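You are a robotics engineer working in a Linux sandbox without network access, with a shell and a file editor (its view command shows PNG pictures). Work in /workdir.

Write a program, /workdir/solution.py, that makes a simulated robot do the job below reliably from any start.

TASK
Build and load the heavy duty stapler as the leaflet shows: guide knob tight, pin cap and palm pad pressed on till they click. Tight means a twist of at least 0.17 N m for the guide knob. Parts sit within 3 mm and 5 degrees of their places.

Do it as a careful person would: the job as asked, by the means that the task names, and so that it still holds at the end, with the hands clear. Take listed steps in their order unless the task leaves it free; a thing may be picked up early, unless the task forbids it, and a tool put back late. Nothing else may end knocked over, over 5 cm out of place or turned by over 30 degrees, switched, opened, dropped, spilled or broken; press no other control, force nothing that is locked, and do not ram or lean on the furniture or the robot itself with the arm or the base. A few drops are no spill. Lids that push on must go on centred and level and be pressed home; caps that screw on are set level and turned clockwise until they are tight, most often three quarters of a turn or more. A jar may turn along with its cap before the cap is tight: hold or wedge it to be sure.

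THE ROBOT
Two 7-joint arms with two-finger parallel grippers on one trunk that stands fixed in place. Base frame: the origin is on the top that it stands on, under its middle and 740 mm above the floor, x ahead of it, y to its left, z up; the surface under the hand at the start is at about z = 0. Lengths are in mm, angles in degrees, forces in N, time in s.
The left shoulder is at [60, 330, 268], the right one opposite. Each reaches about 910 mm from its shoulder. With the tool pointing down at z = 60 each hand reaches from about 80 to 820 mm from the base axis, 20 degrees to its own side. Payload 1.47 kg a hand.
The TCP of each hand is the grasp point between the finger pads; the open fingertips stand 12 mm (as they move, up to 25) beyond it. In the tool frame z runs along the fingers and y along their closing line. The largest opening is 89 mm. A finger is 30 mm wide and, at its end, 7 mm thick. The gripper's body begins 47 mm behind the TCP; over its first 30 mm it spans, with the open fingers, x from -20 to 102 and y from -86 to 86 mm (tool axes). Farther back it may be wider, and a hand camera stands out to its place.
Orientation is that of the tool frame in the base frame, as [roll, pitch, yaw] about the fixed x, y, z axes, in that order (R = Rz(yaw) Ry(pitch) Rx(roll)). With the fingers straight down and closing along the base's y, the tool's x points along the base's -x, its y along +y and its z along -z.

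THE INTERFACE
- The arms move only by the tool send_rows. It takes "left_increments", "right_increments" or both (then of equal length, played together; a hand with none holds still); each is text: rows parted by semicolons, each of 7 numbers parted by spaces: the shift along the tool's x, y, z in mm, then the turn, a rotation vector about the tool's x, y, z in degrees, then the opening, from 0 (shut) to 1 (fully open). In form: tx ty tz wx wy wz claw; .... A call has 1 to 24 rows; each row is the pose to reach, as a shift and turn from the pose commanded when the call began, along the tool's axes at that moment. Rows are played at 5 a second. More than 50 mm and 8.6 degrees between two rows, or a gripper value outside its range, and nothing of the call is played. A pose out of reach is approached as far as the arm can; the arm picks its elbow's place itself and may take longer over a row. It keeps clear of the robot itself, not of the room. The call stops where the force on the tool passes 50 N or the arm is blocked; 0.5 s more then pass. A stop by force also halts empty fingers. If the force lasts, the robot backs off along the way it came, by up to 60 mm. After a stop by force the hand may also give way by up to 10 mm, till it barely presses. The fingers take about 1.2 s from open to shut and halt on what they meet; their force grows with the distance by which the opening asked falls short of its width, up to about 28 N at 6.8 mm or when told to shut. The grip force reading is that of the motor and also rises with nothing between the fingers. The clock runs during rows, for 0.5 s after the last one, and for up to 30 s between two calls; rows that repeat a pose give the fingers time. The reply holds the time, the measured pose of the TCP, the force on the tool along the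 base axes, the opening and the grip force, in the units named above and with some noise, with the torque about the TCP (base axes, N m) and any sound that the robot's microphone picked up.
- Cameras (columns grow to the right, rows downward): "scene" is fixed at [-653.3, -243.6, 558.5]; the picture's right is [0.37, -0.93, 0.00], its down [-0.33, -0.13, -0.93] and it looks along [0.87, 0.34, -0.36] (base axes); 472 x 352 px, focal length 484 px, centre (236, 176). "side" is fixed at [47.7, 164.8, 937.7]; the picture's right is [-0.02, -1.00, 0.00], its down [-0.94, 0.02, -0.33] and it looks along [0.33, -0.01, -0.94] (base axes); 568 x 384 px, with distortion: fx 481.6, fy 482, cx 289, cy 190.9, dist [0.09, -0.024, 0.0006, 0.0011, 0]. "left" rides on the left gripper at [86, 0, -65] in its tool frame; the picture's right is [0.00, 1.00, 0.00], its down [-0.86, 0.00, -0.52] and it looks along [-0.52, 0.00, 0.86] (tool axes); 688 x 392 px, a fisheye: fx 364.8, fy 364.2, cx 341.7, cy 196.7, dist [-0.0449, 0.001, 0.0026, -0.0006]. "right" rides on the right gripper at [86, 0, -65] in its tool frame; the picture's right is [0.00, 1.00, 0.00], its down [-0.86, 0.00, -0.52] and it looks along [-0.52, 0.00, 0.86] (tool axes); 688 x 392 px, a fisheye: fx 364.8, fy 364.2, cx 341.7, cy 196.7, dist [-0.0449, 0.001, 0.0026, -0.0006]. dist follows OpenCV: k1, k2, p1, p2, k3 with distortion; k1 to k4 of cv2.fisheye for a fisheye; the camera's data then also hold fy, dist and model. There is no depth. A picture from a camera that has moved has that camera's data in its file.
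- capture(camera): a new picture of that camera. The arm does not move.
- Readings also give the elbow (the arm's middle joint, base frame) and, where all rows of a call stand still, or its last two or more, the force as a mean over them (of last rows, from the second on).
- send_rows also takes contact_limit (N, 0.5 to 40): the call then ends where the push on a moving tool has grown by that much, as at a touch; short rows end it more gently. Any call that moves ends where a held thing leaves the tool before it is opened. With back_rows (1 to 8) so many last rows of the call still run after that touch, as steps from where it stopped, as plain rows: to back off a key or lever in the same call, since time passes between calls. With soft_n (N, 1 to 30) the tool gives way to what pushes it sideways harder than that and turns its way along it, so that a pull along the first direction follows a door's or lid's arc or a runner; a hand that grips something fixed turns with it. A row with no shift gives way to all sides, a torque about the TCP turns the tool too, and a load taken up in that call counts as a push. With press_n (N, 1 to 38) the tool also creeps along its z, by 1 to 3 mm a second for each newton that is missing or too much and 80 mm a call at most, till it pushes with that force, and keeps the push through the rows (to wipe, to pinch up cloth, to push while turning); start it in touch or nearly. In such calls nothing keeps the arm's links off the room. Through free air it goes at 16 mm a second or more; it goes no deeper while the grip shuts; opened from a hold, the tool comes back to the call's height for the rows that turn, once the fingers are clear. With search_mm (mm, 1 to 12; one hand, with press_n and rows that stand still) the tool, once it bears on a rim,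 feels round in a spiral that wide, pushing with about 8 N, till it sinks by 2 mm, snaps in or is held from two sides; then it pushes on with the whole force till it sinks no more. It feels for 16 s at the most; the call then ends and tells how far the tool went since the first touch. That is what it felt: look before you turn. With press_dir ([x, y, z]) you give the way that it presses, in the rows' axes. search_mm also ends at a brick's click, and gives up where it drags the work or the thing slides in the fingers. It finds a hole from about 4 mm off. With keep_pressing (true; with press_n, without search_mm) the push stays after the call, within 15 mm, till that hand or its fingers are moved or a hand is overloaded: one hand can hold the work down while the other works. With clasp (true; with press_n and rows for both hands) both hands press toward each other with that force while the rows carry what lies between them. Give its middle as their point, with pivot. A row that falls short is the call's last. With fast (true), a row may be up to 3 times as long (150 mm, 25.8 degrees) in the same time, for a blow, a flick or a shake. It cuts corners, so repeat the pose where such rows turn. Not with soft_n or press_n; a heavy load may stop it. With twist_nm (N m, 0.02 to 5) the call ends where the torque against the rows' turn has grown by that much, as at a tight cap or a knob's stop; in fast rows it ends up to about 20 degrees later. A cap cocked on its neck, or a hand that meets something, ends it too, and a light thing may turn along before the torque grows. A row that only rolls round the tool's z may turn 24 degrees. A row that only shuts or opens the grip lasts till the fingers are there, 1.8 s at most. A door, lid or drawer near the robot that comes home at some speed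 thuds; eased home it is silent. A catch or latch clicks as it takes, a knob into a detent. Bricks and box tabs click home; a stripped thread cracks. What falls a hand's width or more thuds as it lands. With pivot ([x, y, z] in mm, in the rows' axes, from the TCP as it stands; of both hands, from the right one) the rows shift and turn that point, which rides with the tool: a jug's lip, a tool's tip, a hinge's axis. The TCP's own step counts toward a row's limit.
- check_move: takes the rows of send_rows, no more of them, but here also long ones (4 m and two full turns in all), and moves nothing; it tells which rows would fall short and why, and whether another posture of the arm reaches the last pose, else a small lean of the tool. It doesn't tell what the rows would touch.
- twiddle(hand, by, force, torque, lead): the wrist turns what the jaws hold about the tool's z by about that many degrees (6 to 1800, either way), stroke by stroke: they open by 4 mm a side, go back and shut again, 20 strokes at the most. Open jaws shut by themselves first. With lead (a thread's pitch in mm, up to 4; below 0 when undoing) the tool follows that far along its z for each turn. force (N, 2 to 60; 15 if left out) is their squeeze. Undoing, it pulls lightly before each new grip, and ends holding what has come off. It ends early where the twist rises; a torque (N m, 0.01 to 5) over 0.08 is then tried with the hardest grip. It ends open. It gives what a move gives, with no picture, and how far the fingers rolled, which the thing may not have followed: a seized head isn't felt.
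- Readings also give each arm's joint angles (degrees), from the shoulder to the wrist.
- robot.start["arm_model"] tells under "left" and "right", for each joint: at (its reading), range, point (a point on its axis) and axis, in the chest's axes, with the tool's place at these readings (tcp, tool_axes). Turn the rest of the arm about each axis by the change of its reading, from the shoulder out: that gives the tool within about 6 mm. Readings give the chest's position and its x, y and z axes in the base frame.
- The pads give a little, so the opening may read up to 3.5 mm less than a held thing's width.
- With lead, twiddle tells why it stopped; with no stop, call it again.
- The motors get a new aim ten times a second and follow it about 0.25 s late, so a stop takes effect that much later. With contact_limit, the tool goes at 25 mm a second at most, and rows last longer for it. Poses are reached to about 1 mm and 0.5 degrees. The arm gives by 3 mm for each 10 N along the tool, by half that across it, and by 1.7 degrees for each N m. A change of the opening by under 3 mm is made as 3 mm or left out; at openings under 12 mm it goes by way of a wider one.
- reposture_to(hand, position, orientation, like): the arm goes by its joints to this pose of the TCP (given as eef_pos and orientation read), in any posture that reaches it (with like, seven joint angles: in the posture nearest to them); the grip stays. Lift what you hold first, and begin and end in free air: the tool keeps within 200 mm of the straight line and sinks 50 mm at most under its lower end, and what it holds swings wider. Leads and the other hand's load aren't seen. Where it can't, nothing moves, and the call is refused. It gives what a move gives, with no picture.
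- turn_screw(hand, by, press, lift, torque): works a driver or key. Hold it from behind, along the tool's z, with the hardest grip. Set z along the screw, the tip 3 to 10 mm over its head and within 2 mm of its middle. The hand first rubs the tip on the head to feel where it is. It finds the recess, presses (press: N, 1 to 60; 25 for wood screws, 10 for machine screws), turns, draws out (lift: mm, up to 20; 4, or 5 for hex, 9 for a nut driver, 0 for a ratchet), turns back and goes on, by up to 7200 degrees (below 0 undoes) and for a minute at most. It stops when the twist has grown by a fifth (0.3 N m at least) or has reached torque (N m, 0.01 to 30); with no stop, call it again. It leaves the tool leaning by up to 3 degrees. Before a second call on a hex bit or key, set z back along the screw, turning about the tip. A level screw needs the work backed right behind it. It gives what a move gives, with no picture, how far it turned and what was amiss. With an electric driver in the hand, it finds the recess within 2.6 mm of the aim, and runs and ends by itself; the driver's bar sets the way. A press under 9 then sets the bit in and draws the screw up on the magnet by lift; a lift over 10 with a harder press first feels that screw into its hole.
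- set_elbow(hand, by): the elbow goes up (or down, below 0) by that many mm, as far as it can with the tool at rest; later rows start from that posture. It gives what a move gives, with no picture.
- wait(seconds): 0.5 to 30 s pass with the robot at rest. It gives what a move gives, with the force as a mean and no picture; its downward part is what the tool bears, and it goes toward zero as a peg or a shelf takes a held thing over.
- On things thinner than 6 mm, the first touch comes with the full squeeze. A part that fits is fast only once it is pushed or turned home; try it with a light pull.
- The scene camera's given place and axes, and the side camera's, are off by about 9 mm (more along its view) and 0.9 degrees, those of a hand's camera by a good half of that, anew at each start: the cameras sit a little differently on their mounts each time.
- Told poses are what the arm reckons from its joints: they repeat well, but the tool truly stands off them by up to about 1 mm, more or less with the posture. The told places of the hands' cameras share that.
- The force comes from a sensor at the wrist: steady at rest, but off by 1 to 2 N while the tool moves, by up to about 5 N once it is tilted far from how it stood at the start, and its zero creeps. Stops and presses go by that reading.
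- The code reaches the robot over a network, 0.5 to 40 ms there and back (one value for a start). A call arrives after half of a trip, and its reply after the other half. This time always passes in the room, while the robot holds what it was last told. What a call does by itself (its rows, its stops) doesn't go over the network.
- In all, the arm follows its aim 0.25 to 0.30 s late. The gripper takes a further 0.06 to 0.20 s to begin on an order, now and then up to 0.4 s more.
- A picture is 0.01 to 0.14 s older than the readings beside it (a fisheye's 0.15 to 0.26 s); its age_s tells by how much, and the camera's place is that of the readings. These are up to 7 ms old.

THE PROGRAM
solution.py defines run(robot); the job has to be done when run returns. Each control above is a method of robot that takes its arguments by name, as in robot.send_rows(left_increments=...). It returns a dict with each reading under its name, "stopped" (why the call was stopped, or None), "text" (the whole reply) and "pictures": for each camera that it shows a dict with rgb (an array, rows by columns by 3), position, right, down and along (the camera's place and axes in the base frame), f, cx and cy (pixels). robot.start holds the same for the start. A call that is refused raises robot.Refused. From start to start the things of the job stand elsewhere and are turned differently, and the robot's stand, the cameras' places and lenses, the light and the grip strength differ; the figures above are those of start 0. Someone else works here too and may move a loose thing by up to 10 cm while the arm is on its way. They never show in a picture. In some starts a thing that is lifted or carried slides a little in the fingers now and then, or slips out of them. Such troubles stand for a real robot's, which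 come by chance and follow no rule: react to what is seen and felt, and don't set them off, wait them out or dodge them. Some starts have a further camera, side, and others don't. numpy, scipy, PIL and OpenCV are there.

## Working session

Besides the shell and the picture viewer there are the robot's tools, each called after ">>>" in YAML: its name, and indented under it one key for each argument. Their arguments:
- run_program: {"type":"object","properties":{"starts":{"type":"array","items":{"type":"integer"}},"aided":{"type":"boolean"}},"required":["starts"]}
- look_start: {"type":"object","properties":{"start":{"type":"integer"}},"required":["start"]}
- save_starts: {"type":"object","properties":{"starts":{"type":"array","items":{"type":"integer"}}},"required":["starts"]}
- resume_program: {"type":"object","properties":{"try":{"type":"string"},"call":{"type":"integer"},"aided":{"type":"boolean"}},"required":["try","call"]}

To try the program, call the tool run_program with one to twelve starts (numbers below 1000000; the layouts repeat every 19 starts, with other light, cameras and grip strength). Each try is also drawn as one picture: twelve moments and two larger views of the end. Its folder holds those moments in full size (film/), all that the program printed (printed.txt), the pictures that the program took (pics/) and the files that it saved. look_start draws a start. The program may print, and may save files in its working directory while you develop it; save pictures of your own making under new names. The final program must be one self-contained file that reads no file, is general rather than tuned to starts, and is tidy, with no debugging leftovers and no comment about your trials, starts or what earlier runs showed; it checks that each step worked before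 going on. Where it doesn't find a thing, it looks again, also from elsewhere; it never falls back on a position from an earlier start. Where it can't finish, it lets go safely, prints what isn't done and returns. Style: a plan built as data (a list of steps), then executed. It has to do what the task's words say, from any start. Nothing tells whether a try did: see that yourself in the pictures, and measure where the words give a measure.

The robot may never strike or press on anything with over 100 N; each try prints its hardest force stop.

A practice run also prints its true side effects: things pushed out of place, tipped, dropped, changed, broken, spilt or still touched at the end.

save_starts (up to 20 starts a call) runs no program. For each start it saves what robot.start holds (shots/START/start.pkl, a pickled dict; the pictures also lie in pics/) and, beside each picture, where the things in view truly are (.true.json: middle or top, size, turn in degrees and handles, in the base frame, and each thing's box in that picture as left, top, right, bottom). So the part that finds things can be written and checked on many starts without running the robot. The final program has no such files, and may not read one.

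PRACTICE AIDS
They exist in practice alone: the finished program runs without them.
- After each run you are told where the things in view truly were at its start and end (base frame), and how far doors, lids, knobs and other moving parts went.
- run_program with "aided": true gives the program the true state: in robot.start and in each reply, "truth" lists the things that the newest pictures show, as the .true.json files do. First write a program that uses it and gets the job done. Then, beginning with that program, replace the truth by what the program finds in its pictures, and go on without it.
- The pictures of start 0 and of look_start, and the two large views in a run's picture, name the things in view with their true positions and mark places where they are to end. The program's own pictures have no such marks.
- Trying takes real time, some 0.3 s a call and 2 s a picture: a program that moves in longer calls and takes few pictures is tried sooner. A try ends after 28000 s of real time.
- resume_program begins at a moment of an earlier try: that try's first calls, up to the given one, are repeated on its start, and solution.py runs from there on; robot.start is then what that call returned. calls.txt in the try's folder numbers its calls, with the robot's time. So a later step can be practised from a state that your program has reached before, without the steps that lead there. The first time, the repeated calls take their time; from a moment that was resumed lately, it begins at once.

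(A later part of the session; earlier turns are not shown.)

```bash
cd /workdir && cat src/50_grasp.py src/60_scene.py
```

```text
# ---------------------------------------------------------------- choosing a grasp

# Spots of the table over which the hand can lean far: one well away from the edge, and one with room for long parts.
SAFE_SPOT, ROOMY_SPOT = (-735, 60, 0), (-640, -110, 0)


@dataclass
class Pinch:
    """A way to take a part: the fingers close along `across` on its `width`, round `point`.

    depths: how far the fingertips may pass the point.  slides: how far the fingers' middle may lie beside it.
    The first of each is the best.  lean: how far the tool may turn about `across` from the direction `ahead`
    when the part is fitted; below zero, the pinch only serves to turn the part up.
    """
    point: tuple
    across: np.ndarray
    width: float
    depths: tuple
    slides: tuple = (0, -5, 5, -9, 9, -12, 12)
    lean: float = 70
    ahead: tuple = (0, 0, -1)
    rough: bool = False

    def tools(self, fitting):
        """Each tool pose in the part's frame, with its cost."""
        rolls = [roll for roll in range(-170, 181, 10) if abs(roll) <= self.lean or not (fitting or self.rough)]
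        for side, roll, (i, depth), slide in itertools.product(SIDES, rolls, enumerate(self.depths), self.slides):
            along = apply(turn(roll * self.across), self.ahead)
            beside = np.cross(self.across, along)
            place = self.point + (depth - reach_of(self.width)) * along + slide * beside
            yield pose(place, np.c_[side * beside, side * self.across, along]), 6 * i + abs(abs(slide) - self.slides[0])


@dataclass
class Grasp:
    """How to take a part: the tool's pose in the part's frame, and the part's pose where it is let go."""
    cost: float
    tool: np.ndarray
    goal: np.ndarray
    width: float
    opening: float
    rough: bool


def way_out(tool):
    """The direction in which open fingers slide off what is between them: up, and back if one lies under it."""
    return unit(Z - tool[2, 1] * tool[:3, 1] - tool[2, 1] ** 2 * tool[:3, 2])


def awkwardness(tools, points):
    """A cost for each tool pose: for its lean, and a high one where it brings these of its points to the table."""
    lean = angle(tools[:, :3, 2], -Z)
    low = (tools[:, 2, :3] @ points.T).min(1) + tools[:, 2, 3]
    return lean ** 2 / 100 + 4 * (tools[:, 0, 0] - tools[:, 1, 0] + 1.5) + 1000 * ((low < 1) | (lean > 92))


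class Planner:
    """Chooses how to take a part from its place so that the hand is free both there and where it lets go.

    failed: poses of the tool at which it has not got hold of the part.
    """

    def __init__(self, arm, shape, place, bodies, failed):
        self.arm, self.shape, self.place, self.bodies, self.failed = arm, shape, place, bodies, failed
        self.twins = shape.twins[::10 if len(shape.twins) > 10 else 1]

    def free(self, part, tool, width, opening, more):
        if any(np.all(np.less(apart(tool, other), (12, 18))) for other in self.failed):
            return False
        points = apply(tool, hand_skin(width, opening))
        points = np.vstack([points + back * way_out(tool) for back in (0, 15, 35)])
        if clearance(points, [*self.bodies, *more, (self.shape, part)], 1.0).min() < 1:
            return False
        return all(self.arm.reaches(shift(z=up) @ tool, self.bodies) for up in (0, 100))

    def easiest(self, parts, costs, tool, width, gaps, more=()):
        """The cheapest of a part's poses at which the hand is free: its cost, its index and the opening."""
        for cost, k, gap in sorted((cost + 15 * i, k, gap) for k, cost in enumerate(costs) for i, gap in enumerate(gaps)):
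            if cost < 1000 and self.free(parts[k], parts[k] @ tool, width, min(OPEN, width + gap), more):
                return cost, k, min(OPEN, width + gap)
        return np.inf, None, None

    def best(self, pinches, goals, goal_costs=0.0, fitting=True, more=()):
        """The best grasp by which the part can be brought to one of these poses, or None.

        more: bodies that will be there by then.
        """
        sources, options, best = self.place @ self.twins, [], None
        for rank, pinch in enumerate(pinches):
            hull = Solid(hand_skin(pinch.width, pinch.width)).corners
            for tool, cost in pinch.tools(fitting):
                here = awkwardness(sources[:1 if pinch.rough else None] @ tool, hull)
                there = awkwardness(goals @ tool, hull) + goal_costs
                options.append((cost + 10 * rank, here, there, tool, pinch))
        options.sort(key=lambda option: option[0] + option[1].min() + option[2].min())
        for cost, here, there, tool, pinch in options:
            if cost + here.min() + there.min() > (best.cost - 3 if best else 1000):
                break
            here, i, opening = self.easiest(sources, here, tool, pinch.width, (14, 7))
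            there, j, _ = self.easiest(goals, there if opening else [], tool, pinch.width, (6,), more)
            if cost + here + there < (best.cost if best else 1000):
                best = Grasp(cost + here + there, self.twins[i] @ tool, goals[j] @ inv(self.twins[i]),
                             pinch.width, opening, pinch.rough)
        return best

    def rough_pinches(self):
        """Pinches across the part as it lies, the narrowest first: it may turn in them, but they get it out."""
        ways = np.array([apply(turn(a * Z), X) for a in range(0, 180, 5)]) @ self.place[:3, :3]
        spans = ways @ self.shape.corners.T
        widths, middles = np.ptp(spans, axis=1), (spans.min(1) + spans.max(1)) / 2
        return [Pinch(middles[k] * ways[k], ways[k], round(widths[k]), (4, 0, -3), lean=50,
                      ahead=-self.place[2, :3], rough=True)
                for k in (np.argmin(widths) + np.array([0, 18, 3, -3, 15, 21, 6, -6, 12, 24, 9, 27])) % 36
                if widths[k] < 75]

    def room_at(self, points, far):
        return np.min([shape.distance(apply(inv(place), points), far=far) for shape, place in self.bodies], axis=0)

    def free_spot(self):
        """A spot on the table with room round it, as near to the best one as may be."""
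        spots = grid(range(-760, -579, 20), range(-150, 251, 20), [4])
        remoteness = norm(spots - (ROOMY_SPOT if self.shape.long else SAFE_SPOT), axis=1)
        return spots[np.argmax(self.room_at(spots, 90) - 0.2 * remoteness)] * (1, 1, 0)

    def to_table(self, pinches, must_turn):
        """The best grasp to set the part on the table: the right way up, nearer to that, or else just in the open."""
        spot, upright, goals, costs = self.free_spot(), self.shape.ups[0], [], []
        must_turn = must_turn or norm(spot - self.place[:3, 3]) < 60
        now = angle(self.place[:3, :3] @ self.twins[:, :3, :3] @ upright, Z).min()
        tilts = [0 * X] + [a * axis for a in (-48, -36, -24, -12, 12, 24, 36, 48) for axis in (X, Y)]
        for up, tilt, drop in itertools.product(self.shape.ups, tilts, (0, 4, 8, 16)):
            gain = now - angle(up, upright)
            cost = 0 if up @ upright > 0.99 else 60 if gain > 40 else 130 if gain > -20 and not must_turn else None
            if cost is not None:
                lie = turn(tilt) @ swing(up, Z)
                place = pose(spot + (drop - apply(lie, self.shape.corners)[:, 2].min()) * Z)
                goals += [place @ turn(facing * Z) @ lie for facing in range(0, 360, 45)]
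                short = angle(apply(lie, upright), Z) - angle(up, upright)
                costs += [cost + tilt @ tilt / 6 + 3 * short * (gain > 40) + 8 * drop] * 8
        outline = self.shape.skin[::len(self.shape.skin) // 60]
        costs = costs + 1000 * np.array([self.room_at(apply(goal, outline) * (1, 1, 0), 20).min() < 20 for goal in goals])
        return self.best(pinches, np.array(goals), costs, fitting=False)


# ---------------------------------------------------------------- what stands where

# Places of the camera from which it takes in the whole bench, each with the tool's facing and lean.
SURVEY = [((-620, 60, 330), 180, 20), ((-560, 230, 330), 180, 25), ((-420, 130, 330), 180, 15),
          ((-200, 130, 330), 180, 28), ((-340, 230, 330), 90, 12), ((-540, 200, 330), 90, 15),
          ((-440, 40, 330), 15, 15), ((-250, 130, 330), 0, 10)]
# Places of the camera as seen from a thing that it looks at, each with the tool's lean.
CLOSE_UPS = [((80, 60, 140), 0), ((15, 0, 160), 15), ((80, -60, 140), 0), ((125, 0, 115), -20)]
FIXTURES = {"robot": ROOM, "base": BASE, "leaflet": LEAFLET, "walls": WALLS,
            "small board": SMALL_BOARD, "long board": LONG_BOARD}
# Spots of the base, each with the facing for close views of it.
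ALL_SIDES = [((0, 70, 45), 180), ((0, -70, 45), 180), ((0, -70, 45), 0), ((0, 70, 45), 0)]
SURE, GOOD, LIKELY, FAINT = 0.65, 0.55, 0.4, 0.15


class Scene:
    """The poses of all things, kept up to date through one hand's camera."""

    def __init__(self, hand, parts):
        self.hand, self.shapes = hand, FIXTURES | parts
        self.camera = Camera(hand.readings["pictures"][hand.name], hand.pose)
        self.places, self.fitted, self.surveys = {"robot": TO_BENCH}, [], 0
        self.ruled_out = {}

    def bodies(self, *but):
        return [(self.shapes[name], place) for name, place in self.places.items() if name not in but]

    def search(self, name, views, more=()):
        return Search(self.shapes[name], views, [*self.bodies(name), *more], tumbles=name not in FIXTURES)

    def picture(self):
        hand = self.hand
        hand.call("wait", seconds=0.5)
        return View(self.camera, hand.robot.capture(camera=hand.name)["pictures"][hand.name]["rgb"], hand.pose, hand.width)

    def look(self, eye, facing, lean):
        """A view from there, or None if the hand cannot get there."""
        hand, tool = self.hand, pose(eye) @ downward(facing, lean) @ pose(-self.camera.mount[:3, 3])
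        if clearance(apply(tool, hand_skin(0, OPEN)), self.bodies()).min() < 20 or not hand.arm.reaches(tool, self.bodies()):
            return None
        try:
            hand.travel(tool, self.bodies())
        except NoWay:
            return None
        if hand.opening < OPEN:
            hand.grip(OPEN)
        return self.picture()

    def close_views(self, point, facing=180):
        """Three views of a point from near by and from different sides, with about that facing."""
        views = []
        for scale, aside in sorted(grid([1, 1.2, 1.45, 1.8], [0, -30, -60, -90, -135, -180, 30, 90]),
                                   key=lambda c: c[0] + abs(c[1]) / 300):
            for eye, lean in CLOSE_UPS:
                eye = scale * apply(turn((facing + aside) * Z), eye)
                if all(angle(eye, view.eye - point) > 24 for view in views):
                    views += filter(None, [self.look(point + eye, facing + aside, lean)])
                if len(views) == 3:
                    return views
        raise Trouble("the camera cannot get near")

    def move_base(self, place):
        change = place @ inv(self.places.setdefault("base", place))
        for name in ["base", *self.fitted]:
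            self.places[name] = change @ self.places[name]

    def inspect(self, spots):
        """Close views of these spots of the base, which is measured in them; if it has been moved, it is sought."""
        for _ in range(3):
            base = self.places["base"]
            views = [view for spot, facing in spots for view in self.close_views(apply(base, spot), facing)]
            search = self.search("base", views)
            _, base = max((search.judge(base @ shift(y=y), LEVEL) for y in range(-24, 25, 8)), key=mark_of)
            if all(agreement(BASE, base, search.views[k:k + 3]) > 0.5 for k in range(0, len(views), 3)):
                self.move_base(search.judge(base, LEVEL)[1])
                return views
            self.survey()
        raise Trouble("the base is not to be seen")

    def set_up(self, views, low, high):
        """Learn the table's colour and the camera's mount, and find the things that stay where they are."""
        table = grid(np.arange(-750, -100, 10), np.arange(-130, 0, 10), [0])
        sights = [(view, *view.among(self.bodies()).sees(table)) for view in views]
        self.camera.table = np.median(np.vstack([tones_of(view.rgb)[rows[seen], columns[seen], :2]
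                                                 for view, seen, columns, rows in sights]), axis=0)
        fit_fingers(self.camera, views)
        mount = self.camera.mount
        for _, guess in self.search("base", views).scan(low, high, 6, 8):
            base = fit_mount(self.camera, views, guess, np.geomspace(8, 1.2, 14))
            if self.search("base", views).judge(base, LEVEL)[0] > SURE:
                break
            self.camera.mount = mount
        else:
            raise Trouble("the base is not to be seen")
        self.move_base(base)
        self.places["leaflet"] = find_leaflet(views, self.bodies(), base)
        self.places["walls"] = find_corner(views, self.bodies())

    def calibrate(self, views):
        """Refine the camera's mount on close views of the base."""
        views = views + self.inspect([((0, 60, 40), 0), ((0, -40, 20), 90), ((0, -40, 20), 180)])
        self.move_base(fit_mount(self.camera, views, self.places["base"], np.geomspace(4, 1.2, 8)))

    def survey(self):
        """Look over the whole bench, each time from other places, and find whatever is not where it was."""
        aside = apply(turn(130 * self.surveys * Z), (-50, 0, 25)) * min(self.surveys, 1)
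        margin = 60 * min(self.surveys, 2)
        low, high = (-800 - margin, -170, 2), (-20, 400 + margin, 45)
        self.surveys += 1
        views = [view for eye, facing, lean in SURVEY if (view := self.look(eye + aside, facing, lean))]
        first = "base" not in self.places
        if first:
            self.set_up(views, low, high)
        else:
            search = Search(BASE, views, self.bodies("base", *self.fitted), tumbles=False)
            self.move_base(max(search.judge(self.places["base"], LEVEL), *search.scan(low, high, 6, 4), key=mark_of)[1])
        for name in ("small board", "long board"):
            search = self.search(name, views)
            sightings = search.scan(low, high, 6, 4) + ([] if first else [search.judge(self.places[name], LEVEL)])
            board = max(sightings, key=mark_of)[1]
            self.places[name] = pose(board[:3, 3] * (1, 1, 0)) @ turn(((heading(board[:, 0]) + 90) % 180 - 90) * Z)
        loose = [name for name in self.shapes if name not in FIXTURES and name not in self.fitted]
        for name in loose:
            if name in self.places and self.search(name, views).judge(self.places[name], FREE / 50)[0] < SURE:
                del self.places[name]
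        for long in (True, False):
            self.find([name for name in loose if name not in self.places and self.shapes[name].long == long],
                      views, low, np.add(high, 40 * long * Z))
        if first:
            self.calibrate(views)

    def seek(self, name, views, *where, **how):
        """The best sighting of a part, but for the spots that closer looks have ruled out."""
        search = self.search(name, views)
        for mark, place in search.scan(*where, **how):
            if all(norm(place[:3, 3] - spot) > 20 for spot in self.ruled_out.get(name, [])):
                return search.polish((mark, place))
        return -1, place

    def find(self, names, views, low, high):
        """Find these parts; where two claim one spot, the better mark wins and the other is sought again."""
        found = {name: self.seek(name, views, low, high, 4, 5) for name in names}
        while found:
            name = max(found, key=lambda name: found[name][0])
            mark, place = found.pop(name)
            if mark > LIKELY:
                self.places[name] = place
                for other, (mark, there) in found.items():
                    if mark < SURE or self.shapes[name].distance(apply(inv(place) @ there, self.shapes[other].skin)).min() < 0:
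                        found[other] = self.seek(other, views, low, high, 4, 5)

    def examine(self, name, views):
        """The mark and pose of a part, from close views of where it should be."""
        search, place = self.search(name, views), self.places[name]
        reach = np.array([1, 1, 0]) * self.shapes[name].radius + (20, 20, 30)
        sightings = [search.judge(place, leeway) for leeway in (LEVEL, FREE)]
        sightings += search.scan(np.maximum(place[:3, 3] - reach, (-1e4, -1e4, 1)), place[:3, 3] + reach,
                                 max(2, reach[0] / 40), 1, by_edges=True)
        return search.polish(max(sightings, key=mark_of))

    def comb(self, name):
        """Search the stapler itself for a part that may have fallen on it."""
        views = self.inspect([(np.add(spot, 50 * self.shapes[name].long * Z), facing) for spot, facing in ALL_SIDES])
        corners = apply(self.places["base"], grid([-60, 60], [-160, 150], [2, 100]))
        self.places[name] = self.seek(name, views, corners.min(0), corners.max(0), 3, 5, by_edges=True)[1]

    def locate(self, name):
        """Find out just where a part is.  A doubtful sighting counts once other places were searched in vain."""
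        sightings, self.ruled_out = [], {name: []}
        for look_about, needed in ((lambda: None, GOOD), (self.survey, 0.5), (lambda: self.comb(name), 0.45),
                                   (self.survey, LIKELY), (self.survey, LIKELY)):
            look_about()
            if name in self.places:
                views = [view for spot in self.shapes[name].spots
                         for view in self.close_views(apply(self.places[name], spot))]
                sightings.append(self.examine(name, views))
                self.ruled_out[name].append(self.places.pop(name)[:3, 3])
            if sightings and max(sightings, key=mark_of)[0] > needed:
                self.places[name], self.ruled_out = max(sightings, key=mark_of)[1], {}
                return
        raise Trouble("it is not to be seen")
```

```bash
cd /workdir && cat src/70_job.py
```

```text
# ---------------------------------------------------------------- the work

PARKED = TO_BENCH @ shift(180, -240, 540) @ downward(180)
SHUT_HAND = Shape([Solid(hand_skin(0, 0))], spacing=50.0)
CHEEKS = Pinch((0, 118, 70), X, 46.4, (12,), (0,), lean=20)
TIGHT, FIRM_TWIST = 0.17, 0.24
HARDEST_PRESS = 43.0
MOST_TROUBLES = 12


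@dataclass(eq=False)
class Step:
    """One part's way into the stapler.

    home: its pose in the frame of the thing that it goes `on`.  way: the offsets from there that it passes, up to
    where it comes to rest under a light push.  key: its point that most needs to be in place.
    loose: how many of the parts just before it can still be knocked out of their places.
    """
    name: str
    shape: Shape
    pinches: list
    on: str
    home: np.ndarray
    way: list
    actions: list
    key: tuple = (0, 0, 0)
    loose: int = 1


class Job:
    """The hands, what they know of the scene, and the actions that the steps are made of."""

    def __init__(self, robot, plan):
        readings = dict(robot.start)
        self.hand, self.helper = Hand(robot, "left", readings), Hand(robot, "right", readings)
        self.scene = Scene(self.hand, {step.name: step.shape for step in plan})
        self.plan, self.fastened, self.failed_grips = plan, set(), []
        self.grasp, self.source, self.backing = None, None, None

    def home(self, step):
        return self.scene.places[step.on] @ step.home

    def waypoints(self, step):
        """The places that the part passes, and at last its home."""
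        return apply(self.scene.places[step.on], step.home[:3, 3] + np.array([*step.way, (0, 0, 0)]))

    def on_its_way(self, step, place, first):
        """Whether a part at that pose is lined up between one of its waypoints and its home."""
        points = self.waypoints(step)
        return (norm(np.linspace(points[first], points[-1], 40) - place[:3, 3], axis=1).min() < 3
                and step.shape.apart(place, self.home(step))[1] < 10)

    def held(self):
        return self.hand.pose @ inv(self.grasp.tool)

    def is_fast(self, step):
        """Whether the held part may already be screwed or clicked on."""
        return any(step.way[-1]) and self.on_its_way(step, self.held(), -2)

    def carry(self, step, place):
        load = apply(inv(self.grasp.tool), step.shape.skin[::5])
        self.hand.travel(place @ self.grasp.tool, self.scene.bodies(), load)

    def make_room(self, step):
        """If the base has been pushed too near to the robot for work on its front, draw it off by the hinge's cheeks."""
        hand, scene = self.hand, self.scene
        base = scene.places["base"]
        front = pose(apply(base, (0, -82, 50))) @ downward(180)
        lack = next((y for y in range(0, 100, 5) if hand.arm.posture(shift(y=y) @ front) is not None), 0)
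        goal = shift(y=lack + 5) @ base
        grasp = lack and Planner(hand.arm, BASE, base, scene.bodies("base"), []).best([CHEEKS], goal[None])
        if not grasp:
            return
        hand.grip(grasp.opening)
        hand.travel(shift(z=35) @ base @ grasp.tool, scene.bodies())
        if not hand.move(base @ grasp.tool, contact_limit=5):
            raise Trouble("the fingers met something")
        hand.grip(0)
        hand.move(goal @ grasp.tool, pace=5, contact_limit=25)
        scene.move_base(on_table(hand.pose @ inv(grasp.tool)))
        hand.grip(grasp.opening)
        hand.move(shift(z=40) @ hand.pose, pace=10)
        scene.inspect(ALL_SIDES[:2])

    def pick(self, step, grasp):
        hand, scene = self.hand, self.scene
        tool = scene.places[step.name] @ grasp.tool
        hand.grip(grasp.opening)
        hand.travel(pose(35 * way_out(tool)) @ tool, scene.bodies())
        if scene.search(step.name, [scene.picture()]).judge(scene.places[step.name], LEVEL / 3)[0] < 0.2:
            raise Trouble("it is no longer where it was")
        self.failed_grips.append(tool)
        hand.move(tool, contact_limit=5)
        if apart(hand.pose, tool)[0] > 2.5:
            raise Trouble("the fingers met something")
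        hand.grip(0)
        if hand.width < 4 or (abs(hand.width - grasp.width) > 3 and not grasp.rough):
            raise Trouble("the fingers did not close on it")
        miss = step_between(inv(grasp.tool), inv(hand.pose) @ scene.places.pop(step.name))
        grasp.tool = inv(nudged(inv(grasp.tool), miss * (1, 0, 1, 0, 1, 0)))
        self.grasp, hand.held_width = grasp, hand.width
        self.source = self.held()
        if not self.is_fast(step):
            self.withdraw(step)
        self.failed_grips = []

    def withdraw(self, step):
        """Draw the held part up from where it is, or back along its way."""
        hand, points = self.hand, self.waypoints(step)
        back = points[-3] - self.held()[:3, 3] if self.on_its_way(step, self.held(), -3) else np.zeros(3)
        if not hand.move(pose(back) @ hand.pose, pose(back + 20 * Z) @ hand.pose, contact_limit=9):
            raise Trouble("it does not come free")

    def set_down(self, step, place):
        self.carry(step, shift(z=20) @ place)
        self.hand.weigh()
        self.hand.move(shift(z=-3) @ place @ self.grasp.tool, pace=2.5, contact_limit=3)
        self.let_go(step)

    def planner(self, step):
        scene = self.scene
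        scene.locate(step.name)
        return Planner(self.hand.arm, step.shape, scene.places[step.name], scene.bodies(step.name), self.failed_grips)

    def put_aside(self, step, planner, must_turn=False):
        grasp = planner.to_table(step.pinches, must_turn) or planner.to_table(planner.rough_pinches(), must_turn)
        if not grasp:
            self.failed_grips = []
            raise Trouble("there is no room to take it")
        self.pick(step, grasp)
        self.set_down(step, grasp.goal)

    def take(self, step):
        """Pick the part up so that it can be fitted; one that lies wrong for that is first turned up on the table."""
        helper = [(SHUT_HAND, self.behind_pin())] if Job.back_pin in step.actions else []
        for turns in range(6):
            planner = self.planner(step)
            goals = self.scene.places[step.on] @ pose(step.way[-1]) @ step.home @ planner.twins
            grasp = planner.best(step.pinches, goals, more=helper)
            if grasp:
                return self.pick(step, grasp)
            self.put_aside(step, planner, must_turn=turns > 0)
        raise Trouble("it does not stay the right way up")

    def look_at_load(self, step):
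        """See how the part sits in the fingers now; tells how far it has slid."""
        view = self.scene.picture().among(self.scene.bodies())
        before = self.held()
        mark, place = find_in_fingers(step.shape, before, view)
        if mark < 0.1:
            raise Trouble("it sits askew in the fingers")
        self.grasp.tool = inv(place) @ self.hand.pose
        return apart(before, place)[0]

    def advance(self, step, goal, way, to_rest):
        """Bring the held part along `way` to the goal, feeling round for the opening if it catches.

        Gives the side offset at which it got there.
        """
        hand = self.hand

        def short():
            return (goal - self.held())[:3, 3] @ way

        def go(offset, **limits):
            tool = pose(offset) @ goal @ self.grasp.tool
            return hand.move(tool, pace=np.clip(apart(hand.pose, tool)[0] / 8, 1, 2.5), **limits)

        rings = [apply(swing(Z, way) @ turn(a * Z), r * Y) for r, n in ((1.2, 6), (2.4, 10)) for a in np.arange(n) * 360 / n]
        offset, offsets, nearest, slack = np.zeros(3), [], np.inf, 1.8 if step.shape.long else 2.4
        while True:
            if go(offset + 5 * to_rest * way, contact_limit=4) and to_rest and hand.wrench[:3] @ way > -1.5:
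                raise Trouble("there is nothing for it to rest on")
            if short() > slack and (nearest == np.inf or step.shape.long):
                self.look_at_load(step)
            if short() < slack:
                return offset
            if short() < nearest - 1.5:
                nearest, offsets = short(), [offset + ring for ring in rings]
                if not step.shape.long and press({hand: way}, 7, lambda: short() < max(slack, nearest - 2.5)):
                    offset = (self.held() - goal)[:3, 3] + short() * way
                    continue
                press({hand: way}, 0)
            hand.move(pose((short() - nearest - 3) * way) @ hand.pose)
            if not offsets or not go(offsets[0] - (nearest + 3) * way, contact_limit=4):
                raise Trouble(f"it catches {nearest:.0f} mm short")
            offset = offsets.pop(0)

    def line_up(self, step):
        """Carry the held part to where its way begins."""
        if not self.is_fast(step):
            self.carry(step, pose(self.waypoints(step)[0], self.grasp.goal[:3, :3]))

    def seat(self, step):
        """Bring the held part along its way to where it rests."""
        if self.is_fast(step):
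            return self.hand.weigh()
        points, axes, offset = self.waypoints(step)[:-1], self.grasp.goal[:3, :3], np.zeros(3)
        if self.look_at_load(step) > 1:
            self.hand.move(pose(points[0], axes) @ self.grasp.tool)
        self.hand.weigh()
        for k, point in enumerate(points[1:], 1):
            offset += self.advance(step, pose(point + offset, axes), unit(point - points[k - 1]), k == len(points) - 1)

    def let_go(self, step):
        hand = self.hand
        press({hand: -Z}, 0)
        self.scene.places[step.name] = self.held()
        hand.grip(self.grasp.width + 6)
        self.grasp = None
        hand.move(pose(40 * way_out(hand.pose)) @ hand.pose, pace=10)

    def screw_tight(self, step):
        """Turn the held knob clockwise, stroke by stroke, till it takes a firm twist."""
        hand = self.hand

        def roll(degrees, pace=23, **limits):
            angles = np.linspace(0, degrees, int(abs(degrees) / pace) + 2)[1:]
            return hand.nudge(*(np.r_[0, 0, 0, a * hand.pose[:3, 2]] for a in [*angles, degrees, degrees]), **limits)

        for _ in range(30):
            press({hand: -Z}, 4)
            if not roll(np.clip(hand.joints[6] + 100, 20, 180), twist_nm=0.1):
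                twists = []
                while len(twists) < 6 or (len(twists) < 24 and 0.06 < np.mean(twists[-6:]) < FIRM_TWIST):
                    roll(2)
                    twists.append(-hand.wrench[3:] @ hand.pose[:3, 2])
                if np.mean(twists[-6:]) > TIGHT + 0.02:
                    self.fastened.add(step.name)
                    return roll(-1)
            hand.grip(self.grasp.width + 10)
            roll(-np.clip(80 - hand.joints[6], 20, 180))
            centre = self.waypoints(step)[-1] + (reach_of(self.grasp.width) + 3.5) * Z
            hand.move(pose(centre) @ downward(heading(hand.pose[:, 0])))
            hand.weigh()
            hand.grip(0)
            hand.held_width = self.grasp.width
        raise Trouble("it does not get tight")

    def behind_pin(self):
        places = self.scene.places
        return fingertip_pose(apply(places["hinge pin"], PIN.high * Z), -places["base"][:3, 0], downward(320, -45))

    def back_pin(self, step):
        """Set the other hand's shut fingers against the pin's head."""
        base, helper, tool = self.scene.places["base"], self.helper, self.behind_pin()
        self.backing = pose(14 * base[:3, 0] + 160 * Z) @ tool
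        joints = helper.arm.posture(self.backing)
        if joints is None:
            raise Trouble("the right hand cannot reach the pin")
        helper.grip(0)
        helper.reposture(self.backing, joints)
        helper.move(shift(z=-120) @ self.backing)
        helper.move(shift(z=-160) @ self.backing, contact_limit=5)
        helper.weigh()
        helper.move(pose(-6 * base[:3, 0]) @ tool, pace=2, contact_limit=3)
        if apart(helper.pose, tool)[0] > 5:
            raise Trouble("the right hand did not find the pin's head")

    def stand_back(self, step=None):
        if self.backing is not None:
            backing, self.backing = self.backing, None
            self.helper.move(pose(14 * self.scene.places["base"][:3, 0]) @ self.helper.pose, backing)
        self.helper.reposture(PARKED, self.helper.arm.posture(PARKED))

    def press_home(self, step):
        """Press on the part's top with shut fingers till it clicks."""
        hand = self.hand
        home = self.home(step)
        way, top = -home[:3, 2], self.waypoints(step)[-2] + step.shape.high[2] * home[:3, 2]
        tool = fingertip_pose(top, way, self.scene.places["base"] @ downward(180, -40 if way[2] > -0.5 else 0))
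        hand.grip(0)
        hand.travel(pose(30 * Z - 12 * way) @ tool, self.scene.bodies())
        hand.move(pose(-12 * way) @ tool, contact_limit=5)
        hand.weigh()
        hand.move(pose(4 * way) @ tool, pace=2, contact_limit=3)
        pushes = {hand: way} | ({} if self.backing is None else {self.helper: -way})
        if not hand.heard_click:
            press(pushes, HARDEST_PRESS, lambda: hand.heard_click or (hand.pose - tool)[:3, 3] @ way > 7)
        if hand.heard_click:
            self.fastened.add(step.name)
        press(pushes, 0)
        hand.move(pose(-12 * way) @ hand.pose, pose(40 * Z - 12 * way) @ hand.pose, pace=10)
        if step.name not in self.fastened:
            raise Trouble("it did not click")

    def measure(self, step, views):
        """Measure a part that should be at home, unless it is loose and shows better near by; gives the mark."""
        scene = self.scene
        home = scene.places[step.name] = self.home(step)
        search = scene.search(step.name, views)
        there = max((search.judge(home, leeway) for leeway in (LEVEL, FREE)), key=mark_of)
        elsewhere = there if step.name in self.fastened else scene.examine(step.name, views)
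        mark, scene.places[step.name] = elsewhere if elsewhere[0] > max(there[0] + 0.08, SURE) else there
        return mark

    def is_home(self, step):
        place, home = self.scene.places[step.name], self.home(step)
        distance, tilt = step.shape.apart(place, home)
        return (max(distance, norm(apply(place, step.key) - apply(home, step.key))) < 2.8 and tilt < 5
                and (step.name in self.fastened or not any(step.way[-1])))

    def shows_home(self, step, views):
        needed = FAINT if step.name in self.fastened else GOOD if step.shape.long else LIKELY
        return self.measure(step, views) > needed and self.is_home(step)

    def inspect(self, step, spots):
        """Close views of these spots of the stapler, in which the thing that the part goes on is measured."""
        scene = self.scene
        views = scene.inspect(spots)
        if step.on != "base":
            scene.places[step.on] = scene.search(step.on, views).judge(scene.places[step.on], FREE)[1]
        return views

    def check(self, step):
        """See that the part is at home."""
        spots = apply(inv(self.scene.places["base"]) @ self.home(step), step.shape.spots)
        if not self.shows_home(step, self.inspect(step, [(spot, 180) for spot in spots])):
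            raise Trouble("it is not seen in its place")
        self.scene.fitted.append(step.name)

    def uncover(self, step):
        """Take a long part off the stapler, since it hides what is under it."""
        if step.shape.long and self.scene.places.get(step.name, np.eye(4))[2, 3] > 55:
            self.put_aside(step, self.planner(step))

    def review(self, step):
        """Look the stapler over before a step goes on: an earlier part that has left its place must be fitted anew."""
        views, k = self.inspect(step, ALL_SIDES), self.plan.index(step)
        for earlier in self.plan[max(k - step.loose, 0):k]:
            mark = self.measure(earlier, views)
            if earlier.name in self.scene.fitted and (mark < -0.05 or (mark > LIKELY and not self.is_home(earlier))):
                self.uncover(step)
                self.scene.fitted.remove(earlier.name)
                raise Trouble(f"the {earlier.name} has left its place")
        return views

    def take_stock(self, step):
        """After a trouble, find the part and see how things stand; it may be at home after all."""
        if step.name in self.fastened:
            return self.check(step)
        self.scene.locate(step.name)
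        if not self.is_home(step):
            self.uncover(step)
        views = self.review(step)
        if apart(self.scene.places[step.name], self.home(step))[0] < 5 and self.shows_home(step, views):
            self.scene.fitted.append(step.name)

    def recover(self, step):
        """Get both hands empty and clear; a held part goes back to where it was taken from."""
        hand = self.hand
        if hand.heard_click and Job.press_home in step.actions:
            self.fastened.add(step.name)
        if self.backing is not None:
            self.stand_back()
        if self.grasp and not hand.held_width and not step.shape.long and self.on_its_way(step, self.held(), 0):
            self.scene.places[step.name] = self.home(step)
        if self.grasp and hand.held_width:
            try:
                if not self.is_fast(step):
                    self.withdraw(step)
                    self.set_down(step, self.source)
            except Trouble as trouble:
                print(f"{step.name}: {trouble}")
            if self.grasp and hand.held_width:
                self.let_go(step)
        self.grasp = None
        hand.grip(max(hand.opening, hand.width + 6))
        if hand.pose[2, 3] < 180:
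            hand.move(pose(30 * way_out(hand.pose)) @ hand.pose, pace=10)

    def steps_left(self):
        return [step for step in self.plan if step.name not in self.scene.fitted]

    def work(self):
        """Carry out the steps in their order; after a trouble, get clear, take stock and go on from there."""
        troubles, upset = [], None
        while self.steps_left():
            step = self.steps_left()[0]
            try:
                if upset:
                    self.recover(upset)
                    if troubles.count(step) >= MOST_TROUBLES:
                        return
                    upset = None
                    if troubles.count(step) % 2 == 0:
                        self.scene.survey()
                    self.take_stock(step)
                else:
                    if not self.scene.surveys:
                        self.scene.survey()
                    for action in [Job.make_room, *step.actions, Job.check]:
                        action(self, step)
            except Trouble as trouble:
                print(f"{step.name}: {trouble}")
                upset = upset or step
                troubles.append(step)
                if troubles.count(step) > MOST_TROUBLES + 1:
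                    return


def fingertip_pose(point, way, orientation):
    """The pose, so turned, at which the shut fingers' foremost edge along `way` is at that point."""
    corners = np.vstack([solid.corners for solid in fingers(0).solids if solid.paint]) @ orientation[:3, :3].T
    ahead = corners @ way
    return pose(point - corners[ahead > ahead.max() - 0.6].mean(0), orientation[:3, :3])
```

```bash
cd /workdir && cat src/90_plan.py; cat dev/h.py dev/drop.py dev/go.sh dev/build.sh dev/pl.sh dev/c.sh
```

```text
# ---------------------------------------------------------------- the plan

LAY_IN = [Job.take, Job.line_up, Job.seat, Job.let_go]
STRIP_PINCHES = [Pinch((0, 0, 5), X, 13, (3.5,)), Pinch((0, 0, 0), Y, 45, (4, 1, -2, -4))]
STRIP_WAY = [(0, 2.5, 36), (0, 2.5, 4), (0, 0, 4), (0, 0, 0)]

PLAN = [
    Step("anvil", ANVIL, [Pinch((0, 0, 0), Y, 26, (3, 1.5, 0)), Pinch((0, 0, 0), X, 36, (3, 1.5, 0))],
         "base", shift(0, -124, 23), [(0, 0, 22), (0, 0, 0)], LAY_IN),
    Step("paper guide", GUIDE, [Pinch((0, 0, -4), X, 80, (4, 1)), Pinch((0, 0, -2), Y, 28, (1.8,), (0, -26, 26))],
         "base", shift(0, -78, 23), [(0, 0, 30), (0, 0, 0)], LAY_IN),
    Step("guide knob", KNOB, [Pinch((0, 0, 7), X, 25.4, (9, 5, 2), (0,), lean=0), Pinch((0, 0, 7), X, 25.4, (5, 2, 0), lean=-1)],
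         "base", shift(0, -78, 35), [(0, 0, 25), (0, 0, 6)],
         [Job.take, Job.line_up, Job.seat, Job.screw_tight, Job.let_go]),
    Step("return spring", SPRING, [Pinch((0, 0, 6), X, 18, (7, 4))],
         "base", shift(0, -51, 36), [(0, 0, 30), (0, 0, 0)], LAY_IN, loose=0),
    Step("magazine", MAGAZINE,
         [Pinch((0, y, -3.5), X, 22, (6, 3, 0)) for y in (0, -35, 35, -70, 70)]
         + [Pinch((0, -128.2, 10), Y, 13.5, (9, 5), lean=-1), Pinch((0, 0, -3.5), Z, 13, (8, 4, 0, -4), lean=-1, ahead=X)],
         "base", shift(0, 0, 64), [(0, -1.5, 40), (0, -1.5, 15), (0, -1.5, 5), (0, 0, 5), (0, 0, 0)], LAY_IN,
         key=(0, 118, 4)),
    Step("front strip", STRIP, STRIP_PINCHES, "magazine", shift(0, -98.2, 3), STRIP_WAY, LAY_IN),
    Step("rear strip", STRIP, STRIP_PINCHES, "magazine", shift(0, -52.8, 3), STRIP_WAY, LAY_IN, loose=2),
    Step("pusher", PUSHER, [Pinch((0, -21, 5), X, 13, (3.5,)), Pinch((0, 0, -4.5), Y, 72, (4, 1, -2))],
         "magazine", shift(0, 6.2, 3.5), [(0, 2.5, 34), (0, 2.5, 14), (0, 0, 14), (0, 0, 0)], LAY_IN, loose=3),
    Step("lever", LEVER,
         [Pinch((0, y, 7 - 0.1 * y), X, 33, (8, 5, 2)) for y in (0, -40, 40, -75)]
         + [Pinch((0, y, 7.2 - 0.1 * y), unit((0, 0.1, 1)), width, (4, 0, -4), (0,), lean=20, ahead=side * X)
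            for y, width in ((17, 14.5), (-55, 15)) for side in SIDES]
         + [Pinch((0, -27, -12), Y, 12, (14, 8, 0), lean=-1), Pinch((0, 120, -20), Y, 35, (14, 8, 0), lean=-1)],
         "base", shift(0, -2.5, 89), [(0, 0, 42), (0, 0, 11), (0, 0, 0)], [Job.review, *LAY_IN],
         key=(0, 120.5, -21), loose=4),
    Step("hinge pin", PIN, [Pinch((0, 0, 28.5), X, 18.6, (8, 5), (12,), lean=20, ahead=Y),
                            Pinch((0, 0, 2), X, 7.6, (3, 1.5), lean=-1)],
         "base", pose(HINGE + 1.6 * X) @ turn(90 * Y), [(68, 0, 30), (68, 0, 0), (0, 0, 0)], LAY_IN),
    Step("pin cap", CAP, [Pinch((0, 0, 2), X, 20, (5,), (10, -10, 0), lean=90),
                          Pinch((0, 0, 0), X, 20, (4, 1), lean=-1)],
         "base", pose(HINGE - 31.5 * X) @ turn(-90 * Y), [(-22, 0, 25), (-22, 0, 0), (-1.8, 0, 0)],
         [Job.take, Job.line_up, Job.back_pin, Job.seat, Job.let_go, Job.press_home, Job.stand_back]),
    Step("palm pad", PAD, [Pinch((0, 0, -2.5), X, 38, (3, 1.5))],
         "lever", shift(0, -117, 32.5), [(0, 0, 24), (0, 0, 2)], [Job.review, *LAY_IN, Job.press_home], loose=0),
]


def run(robot):
    job = Job(robot, PLAN)
    job.stand_back()
    job.work()
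    left = ", ".join(step.name for step in job.steps_left())
    print(f"Not done: {left}" if left else "The stapler is built and loaded.")

# ======== dev harness
import pickle, time, traceback, os, builtins
np.set_printoptions(suppress=True, precision=1, linewidth=200)
cv2.setNumThreads(1)
import ctypes
    for fn in ('scipy_openblas_set_num_threads64_', 'scipy_openblas_set_num_threads', 'openblas_set_num_threads', 'openblas_set_num_threads64_'):
        if hasattr(ctypes.CDLL(lib), fn): getattr(ctypes.CDLL(lib), fn)(1)
RESUME = None  #R
STOP = None
TN = {'stapler base':'base','staple magazine':'magazine','sprung pusher':'pusher','stapler lever':'lever','copper staple strip':'strip','stapler leaflet':'leaflet','small parts board':'small board','long parts board':'long board'}
class Proxy:
    def __init__(s, r): s.r, s.n, s.start, s.Refused, s.truth, s.t, s.pic = r, 0, dict(r.start), r.Refused, [], 0, 0
    def __getattr__(s, k):
        def f(**a):
            r = getattr(s.r, k)(**a); s.n += 1; s.t = r.get('time_s', s.t)
            if k == 'capture': s.truth = r.get('truth') or []
            else:
                g = lambda h: '%s f%s t%s w%.1f' % (apply(TO_BENCH, r[h+'_eef_pos']), apply(TO_BENCH, r.get(h+'_mean force', r[h+'_ft_force'])), (apply(TO_BENCH, r[h+'_torque'])*100).round(), r[h+'_gripper_width'])
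                o = {x: y for x, y in a.items() if 'increments' not in x and x not in ('position', 'orientation', 'like')}
                CL.write('%d t%.0f %s %s %s j%s %s %s %s\n' % (s.n, s.t, k[:6], o or '', g('left'), np.round(r['left_joint angles']).astype(int), 'R ' + g('right') if 'right_increments' in a else '', str(r['stopped'] or '')[:60], r.get('heard', ''))); CL.flush()
                if 'heard' in r: L('heard', r['heard'])
            return r
        return f
def L(*a): builtins.print('#%d t%.0f p%d' % (PX.n, PX.t, len(PICS)), *a, file=LG, flush=True)
def print(*a):
    if 'TEST' not in str(a): builtins.print('#%d' % PX.n, *a)
    L('PRINT', *a)
def terr(name, P):
    ts = [t for t in PX.truth if TN.get(t['name'], t['name']) in name]
    if not ts: return ''
    t = min(ts, key=lambda t: norm(apply(TO_BENCH, t['centre']) - P[:3, 3])); d = P[:3, 3] - apply(TO_BENCH, t['centre']) + (42*Z if name == 'base' else 0)
    return 'err%s tilt %.0f/%d' % (d, angle(P[:3, 2], Z), t['tilt'])
def after(cls, name, f):
    g = getattr(cls, name)
    def w(s, *a, **k):
        r = g(s, *a, **k); f(s, r, *a); return r
    setattr(cls, name, w); return w
def ori(T): return 'f%d l%d' % (heading(T[:3, 0]) % 360, round(angle(T[:3, 2], -Z)*np.sign(T[2, 0] + 1e-3)))
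def run(robot):
    global PX, LG, CL, PICS
    PX = Proxy(robot); LG = open('log.txt', 'w'); CL = open('mycalls.txt', 'w'); PICS = []; t0 = time.time(); first = 0
    if RESUME:
        st = pickle.load(open('/workdir/runs/%s/state_%d.pkl' % RESUME, 'rb')); PX.start = st['start'] | PX.start; PX.start['pictures'] = st['start']['pictures']; PX.n = st['n']; first = RESUME[1]
    job = Job(PX, PLAN); sc = job.scene; cur = ['']
    after(Scene, 'picture', lambda s, v: PICS.append(dict(png=cv2.imencode('.png', v.rgb)[1], tool=v.tool, width=s.hand.width, truth=PX.truth, step=cur[0], by=[f.name for f in traceback.extract_stack()][-12:-2], places=dict(s.places), mount=s.camera.mount, grasp=job.grasp and job.grasp.tool)))
    def ex(s, r, name, views):
        step = [x for x in PLAN if x.name == name][0]; agreement(step.shape, r[1], s.search(name, views).views); H = s.places.get(step.on, np.eye(4)) @ step.home
        L('examine', name, '%.2f' % r[0], (agreement.last*100).round(), r[1][:3, 3], terr(name, r[1]), 'HOME %s %.1f' % ((r[1]-H)[:3, 3] @ s.places['base'][:3, :3], step.shape.apart(r[1], H)[1]) if norm((r[1]-H)[:3, 3]) < 25 else '')
    after(Scene, 'examine', ex)
    after(Job, 'measure', lambda s, m, step, v: None if m > .5 and s.is_home(step) else L('measure', step.name, '%.2f' % m, s.is_home(step), 'key', apply(sc.places[step.name], step.key) - apply(s.home(step), step.key)))
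    after(Scene, 'comb', lambda s, r, name: L('comb', s.places[name][:3, 3]))
    after(Scene, 'move_base', lambda s, r, P: L('base %.2f %.2f %.2f yaw %.2f' % (*P[:3, 3], heading(P[:, 0])), terr('base', P)))
    after(Scene, 'survey', lambda s, r: L('survey missing', [n for n in s.shapes if n not in s.places], 'cpu %.0f' % time.process_time()))
    after(Planner, 'best', lambda s, g, *a: L('grasp', g and 'c%d w%d/%d %s>%s' % (g.cost, g.width, g.opening, ori(s.place @ g.tool), ori(g.goal @ g.tool))))
    after(Job, 'advance', lambda s, r, step, goal, way, *a: L('advance off', r, 'at', (s.held()-goal)[:3, 3] @ sc.places['base'][:3, :3]))
    after(Job, 'look_at_load', lambda s, r, step: L('load slid %.1f' % r, terr(step.name, s.held()), 'w%.1f' % s.hand.width))
    if 'hook' in globals(): hook(job)
    def dump():
        pickle.dump(dict(start=PX.start, table=sc.camera.table, mount=sc.camera.mount), open('log.pkl', 'wb'))
        for k in range(0, len(PICS), 40):
            if PICS[min(k + 39, len(PICS) - 1)] is not None: pickle.dump(PICS[k:k + 40], open('chunk_%04d.pkl' % k, 'wb'))
            if k + 40 <= len(PICS): PICS[k:k + 40] = [None] * 40
    try:
        if RESUME: sc.places, sc.fitted, sc.surveys, sc.camera.mount, sc.camera.table = st['scene']
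        else: job.stand_back()
        job.plan = PLAN[:STOP]; globals()['MOST_TROUBLES'] = 7; job.fastened = set(sc.fitted)
        def left(s, r):
            if r and r[0].name != cur[0]:
                k = PLAN.index(r[0]); cur[0] = r[0].name; L('STEP', k, cur[0]); dump()
                pickle.dump(dict(start=PX.start, n=PX.n, scene=(sc.places, sc.fitted, sc.surveys, sc.camera.mount, sc.camera.table)), open('state_%d.pkl' % k, 'wb'))
        after(Job, 'steps_left', left)
        while True:
            job.work()
            if not job.steps_left(): print('ALL DONE'); break
            bad = job.steps_left()[0]; print('FAILED', bad.name)
            if 'hook' not in globals() or bad.shape.long or bad.name in ('hinge pin', 'paper guide'): break
            job.plan.remove(bad)
    except Exception: print(traceback.format_exc()[-900:])
    dump()
    print('t%.0f pics %d real %.0f cpu %.0f' % (PX.t, len(PICS), time.time()-t0, time.process_time()))
def hook(job):
    """practice only: let parts fall on purpose to try the recovery"""
    rng = np.random.default_rng(int(PX.start['pictures']['left']['rgb'].sum())); chosen = {s.name for s in PLAN if rng.random() < DROP.get(s.name, DROP[''])}; carry = Job.carry
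    def dropping(s, step, place):
        if step.name not in chosen or place[2, 3] < 44 or norm((place - s.home(step))[:2, 3]) > 80: return carry(s, step, place)
        chosen.remove(step.name); f = min(1, rng.uniform(0.25, 1.45)); hand = s.hand
        def move(*goals, **k):
            path = [hand.pose]
            for g in goals:
                a, d = path[-1], step_between(path[-1], g); n = int(norm(d[:3]) / 5) + 1; path += [nudged(a, d * (i + 1) / n) for i in range(n)]
            far = np.array([norm((p - path[-1])[:2, 3]) for p in path]); path = path if f == 1 else path[:np.argmax(far <= (1 - f) * far[0]) + 1]
            return Hand.move(hand, *path[::-2][::-1], **k)
        hand.move = move
        try: carry(s, step, place)
        finally: del hand.move
        w = hand.width; hand.grip(w + 7); hand.call('wait', seconds=0.5); hand.grip(0)
        raise Trouble('TEST drop at %s w%.0f' % (apply(inv(s.scene.places['base']), s.held()[:3, 3]), hand.width))
    Job.carry = dropping
DROP = {'': 0.25, 'palm pad': .35, 'hinge pin': .35, 'pin cap': .3, 'magazine': .55, 'lever': .55}
#!/bin/bash
# go.sh [RUN_S STEP [STOP]]
cd /workdir; bash dev/build.sh dev/h.py $HOOK
if [ -n "$2" ]; then sed -i "s/^RESUME = None  #R/RESUME = ('${1/_/_start}', $2)/" solution.py; grep "STEP $2 " runs/${1/_/_start}/log.txt; fi
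if [ -n "$3" ]; then sed -i "s/^STOP = None/STOP = $3/" solution.py; fi
python3 -c "import solution"
#!/bin/bash
# usage: build.sh [dev file appended]
cd /workdir; cat src/*.py > sol.py; cat sol.py "$@" > solution.py; python3 -c "import ast;ast.parse(open('solution.py').read())"
#!/bin/bash
# pl.sh NNN_S STEPFROM STEPTO [N]: log of steps without base lines
awk -v a="STEP $2 " -v b="STEP $3 " 'index($0,a){f=1} index($0,b){f=0} f' /workdir/runs/${1/_/_start}/log.txt | grep -v " base " | sed "s/ t[0-9]* p/ p/; s/\[ */[/g; s/\. / /g; s/\.\]/]/g; s/ \]/]/g; s/  */ /g; s/examine/ex/; s/advance off/adv/; s/ tilt 0\/0//; s/\[0 0 0\] at/at/; s/ cpu.*//" | cut -c1-120 | head -${4:-40}
#!/bin/bash
# c.sh NNN_S FROM TO : compact calls
/workdir/dev/calls.sh $1 $2 $3 400 | sed 's/ t[0-9]* send_r//; s/ t[0-9]* / /; s/stopped in row/S/; s/j\[[^]]*\] //; s/(left hand).*//; s/-0\([] ]\)/0\1/g; s/ \]/]/g; s/\.\]/]/g' | cut -c1-${4:-130}
```

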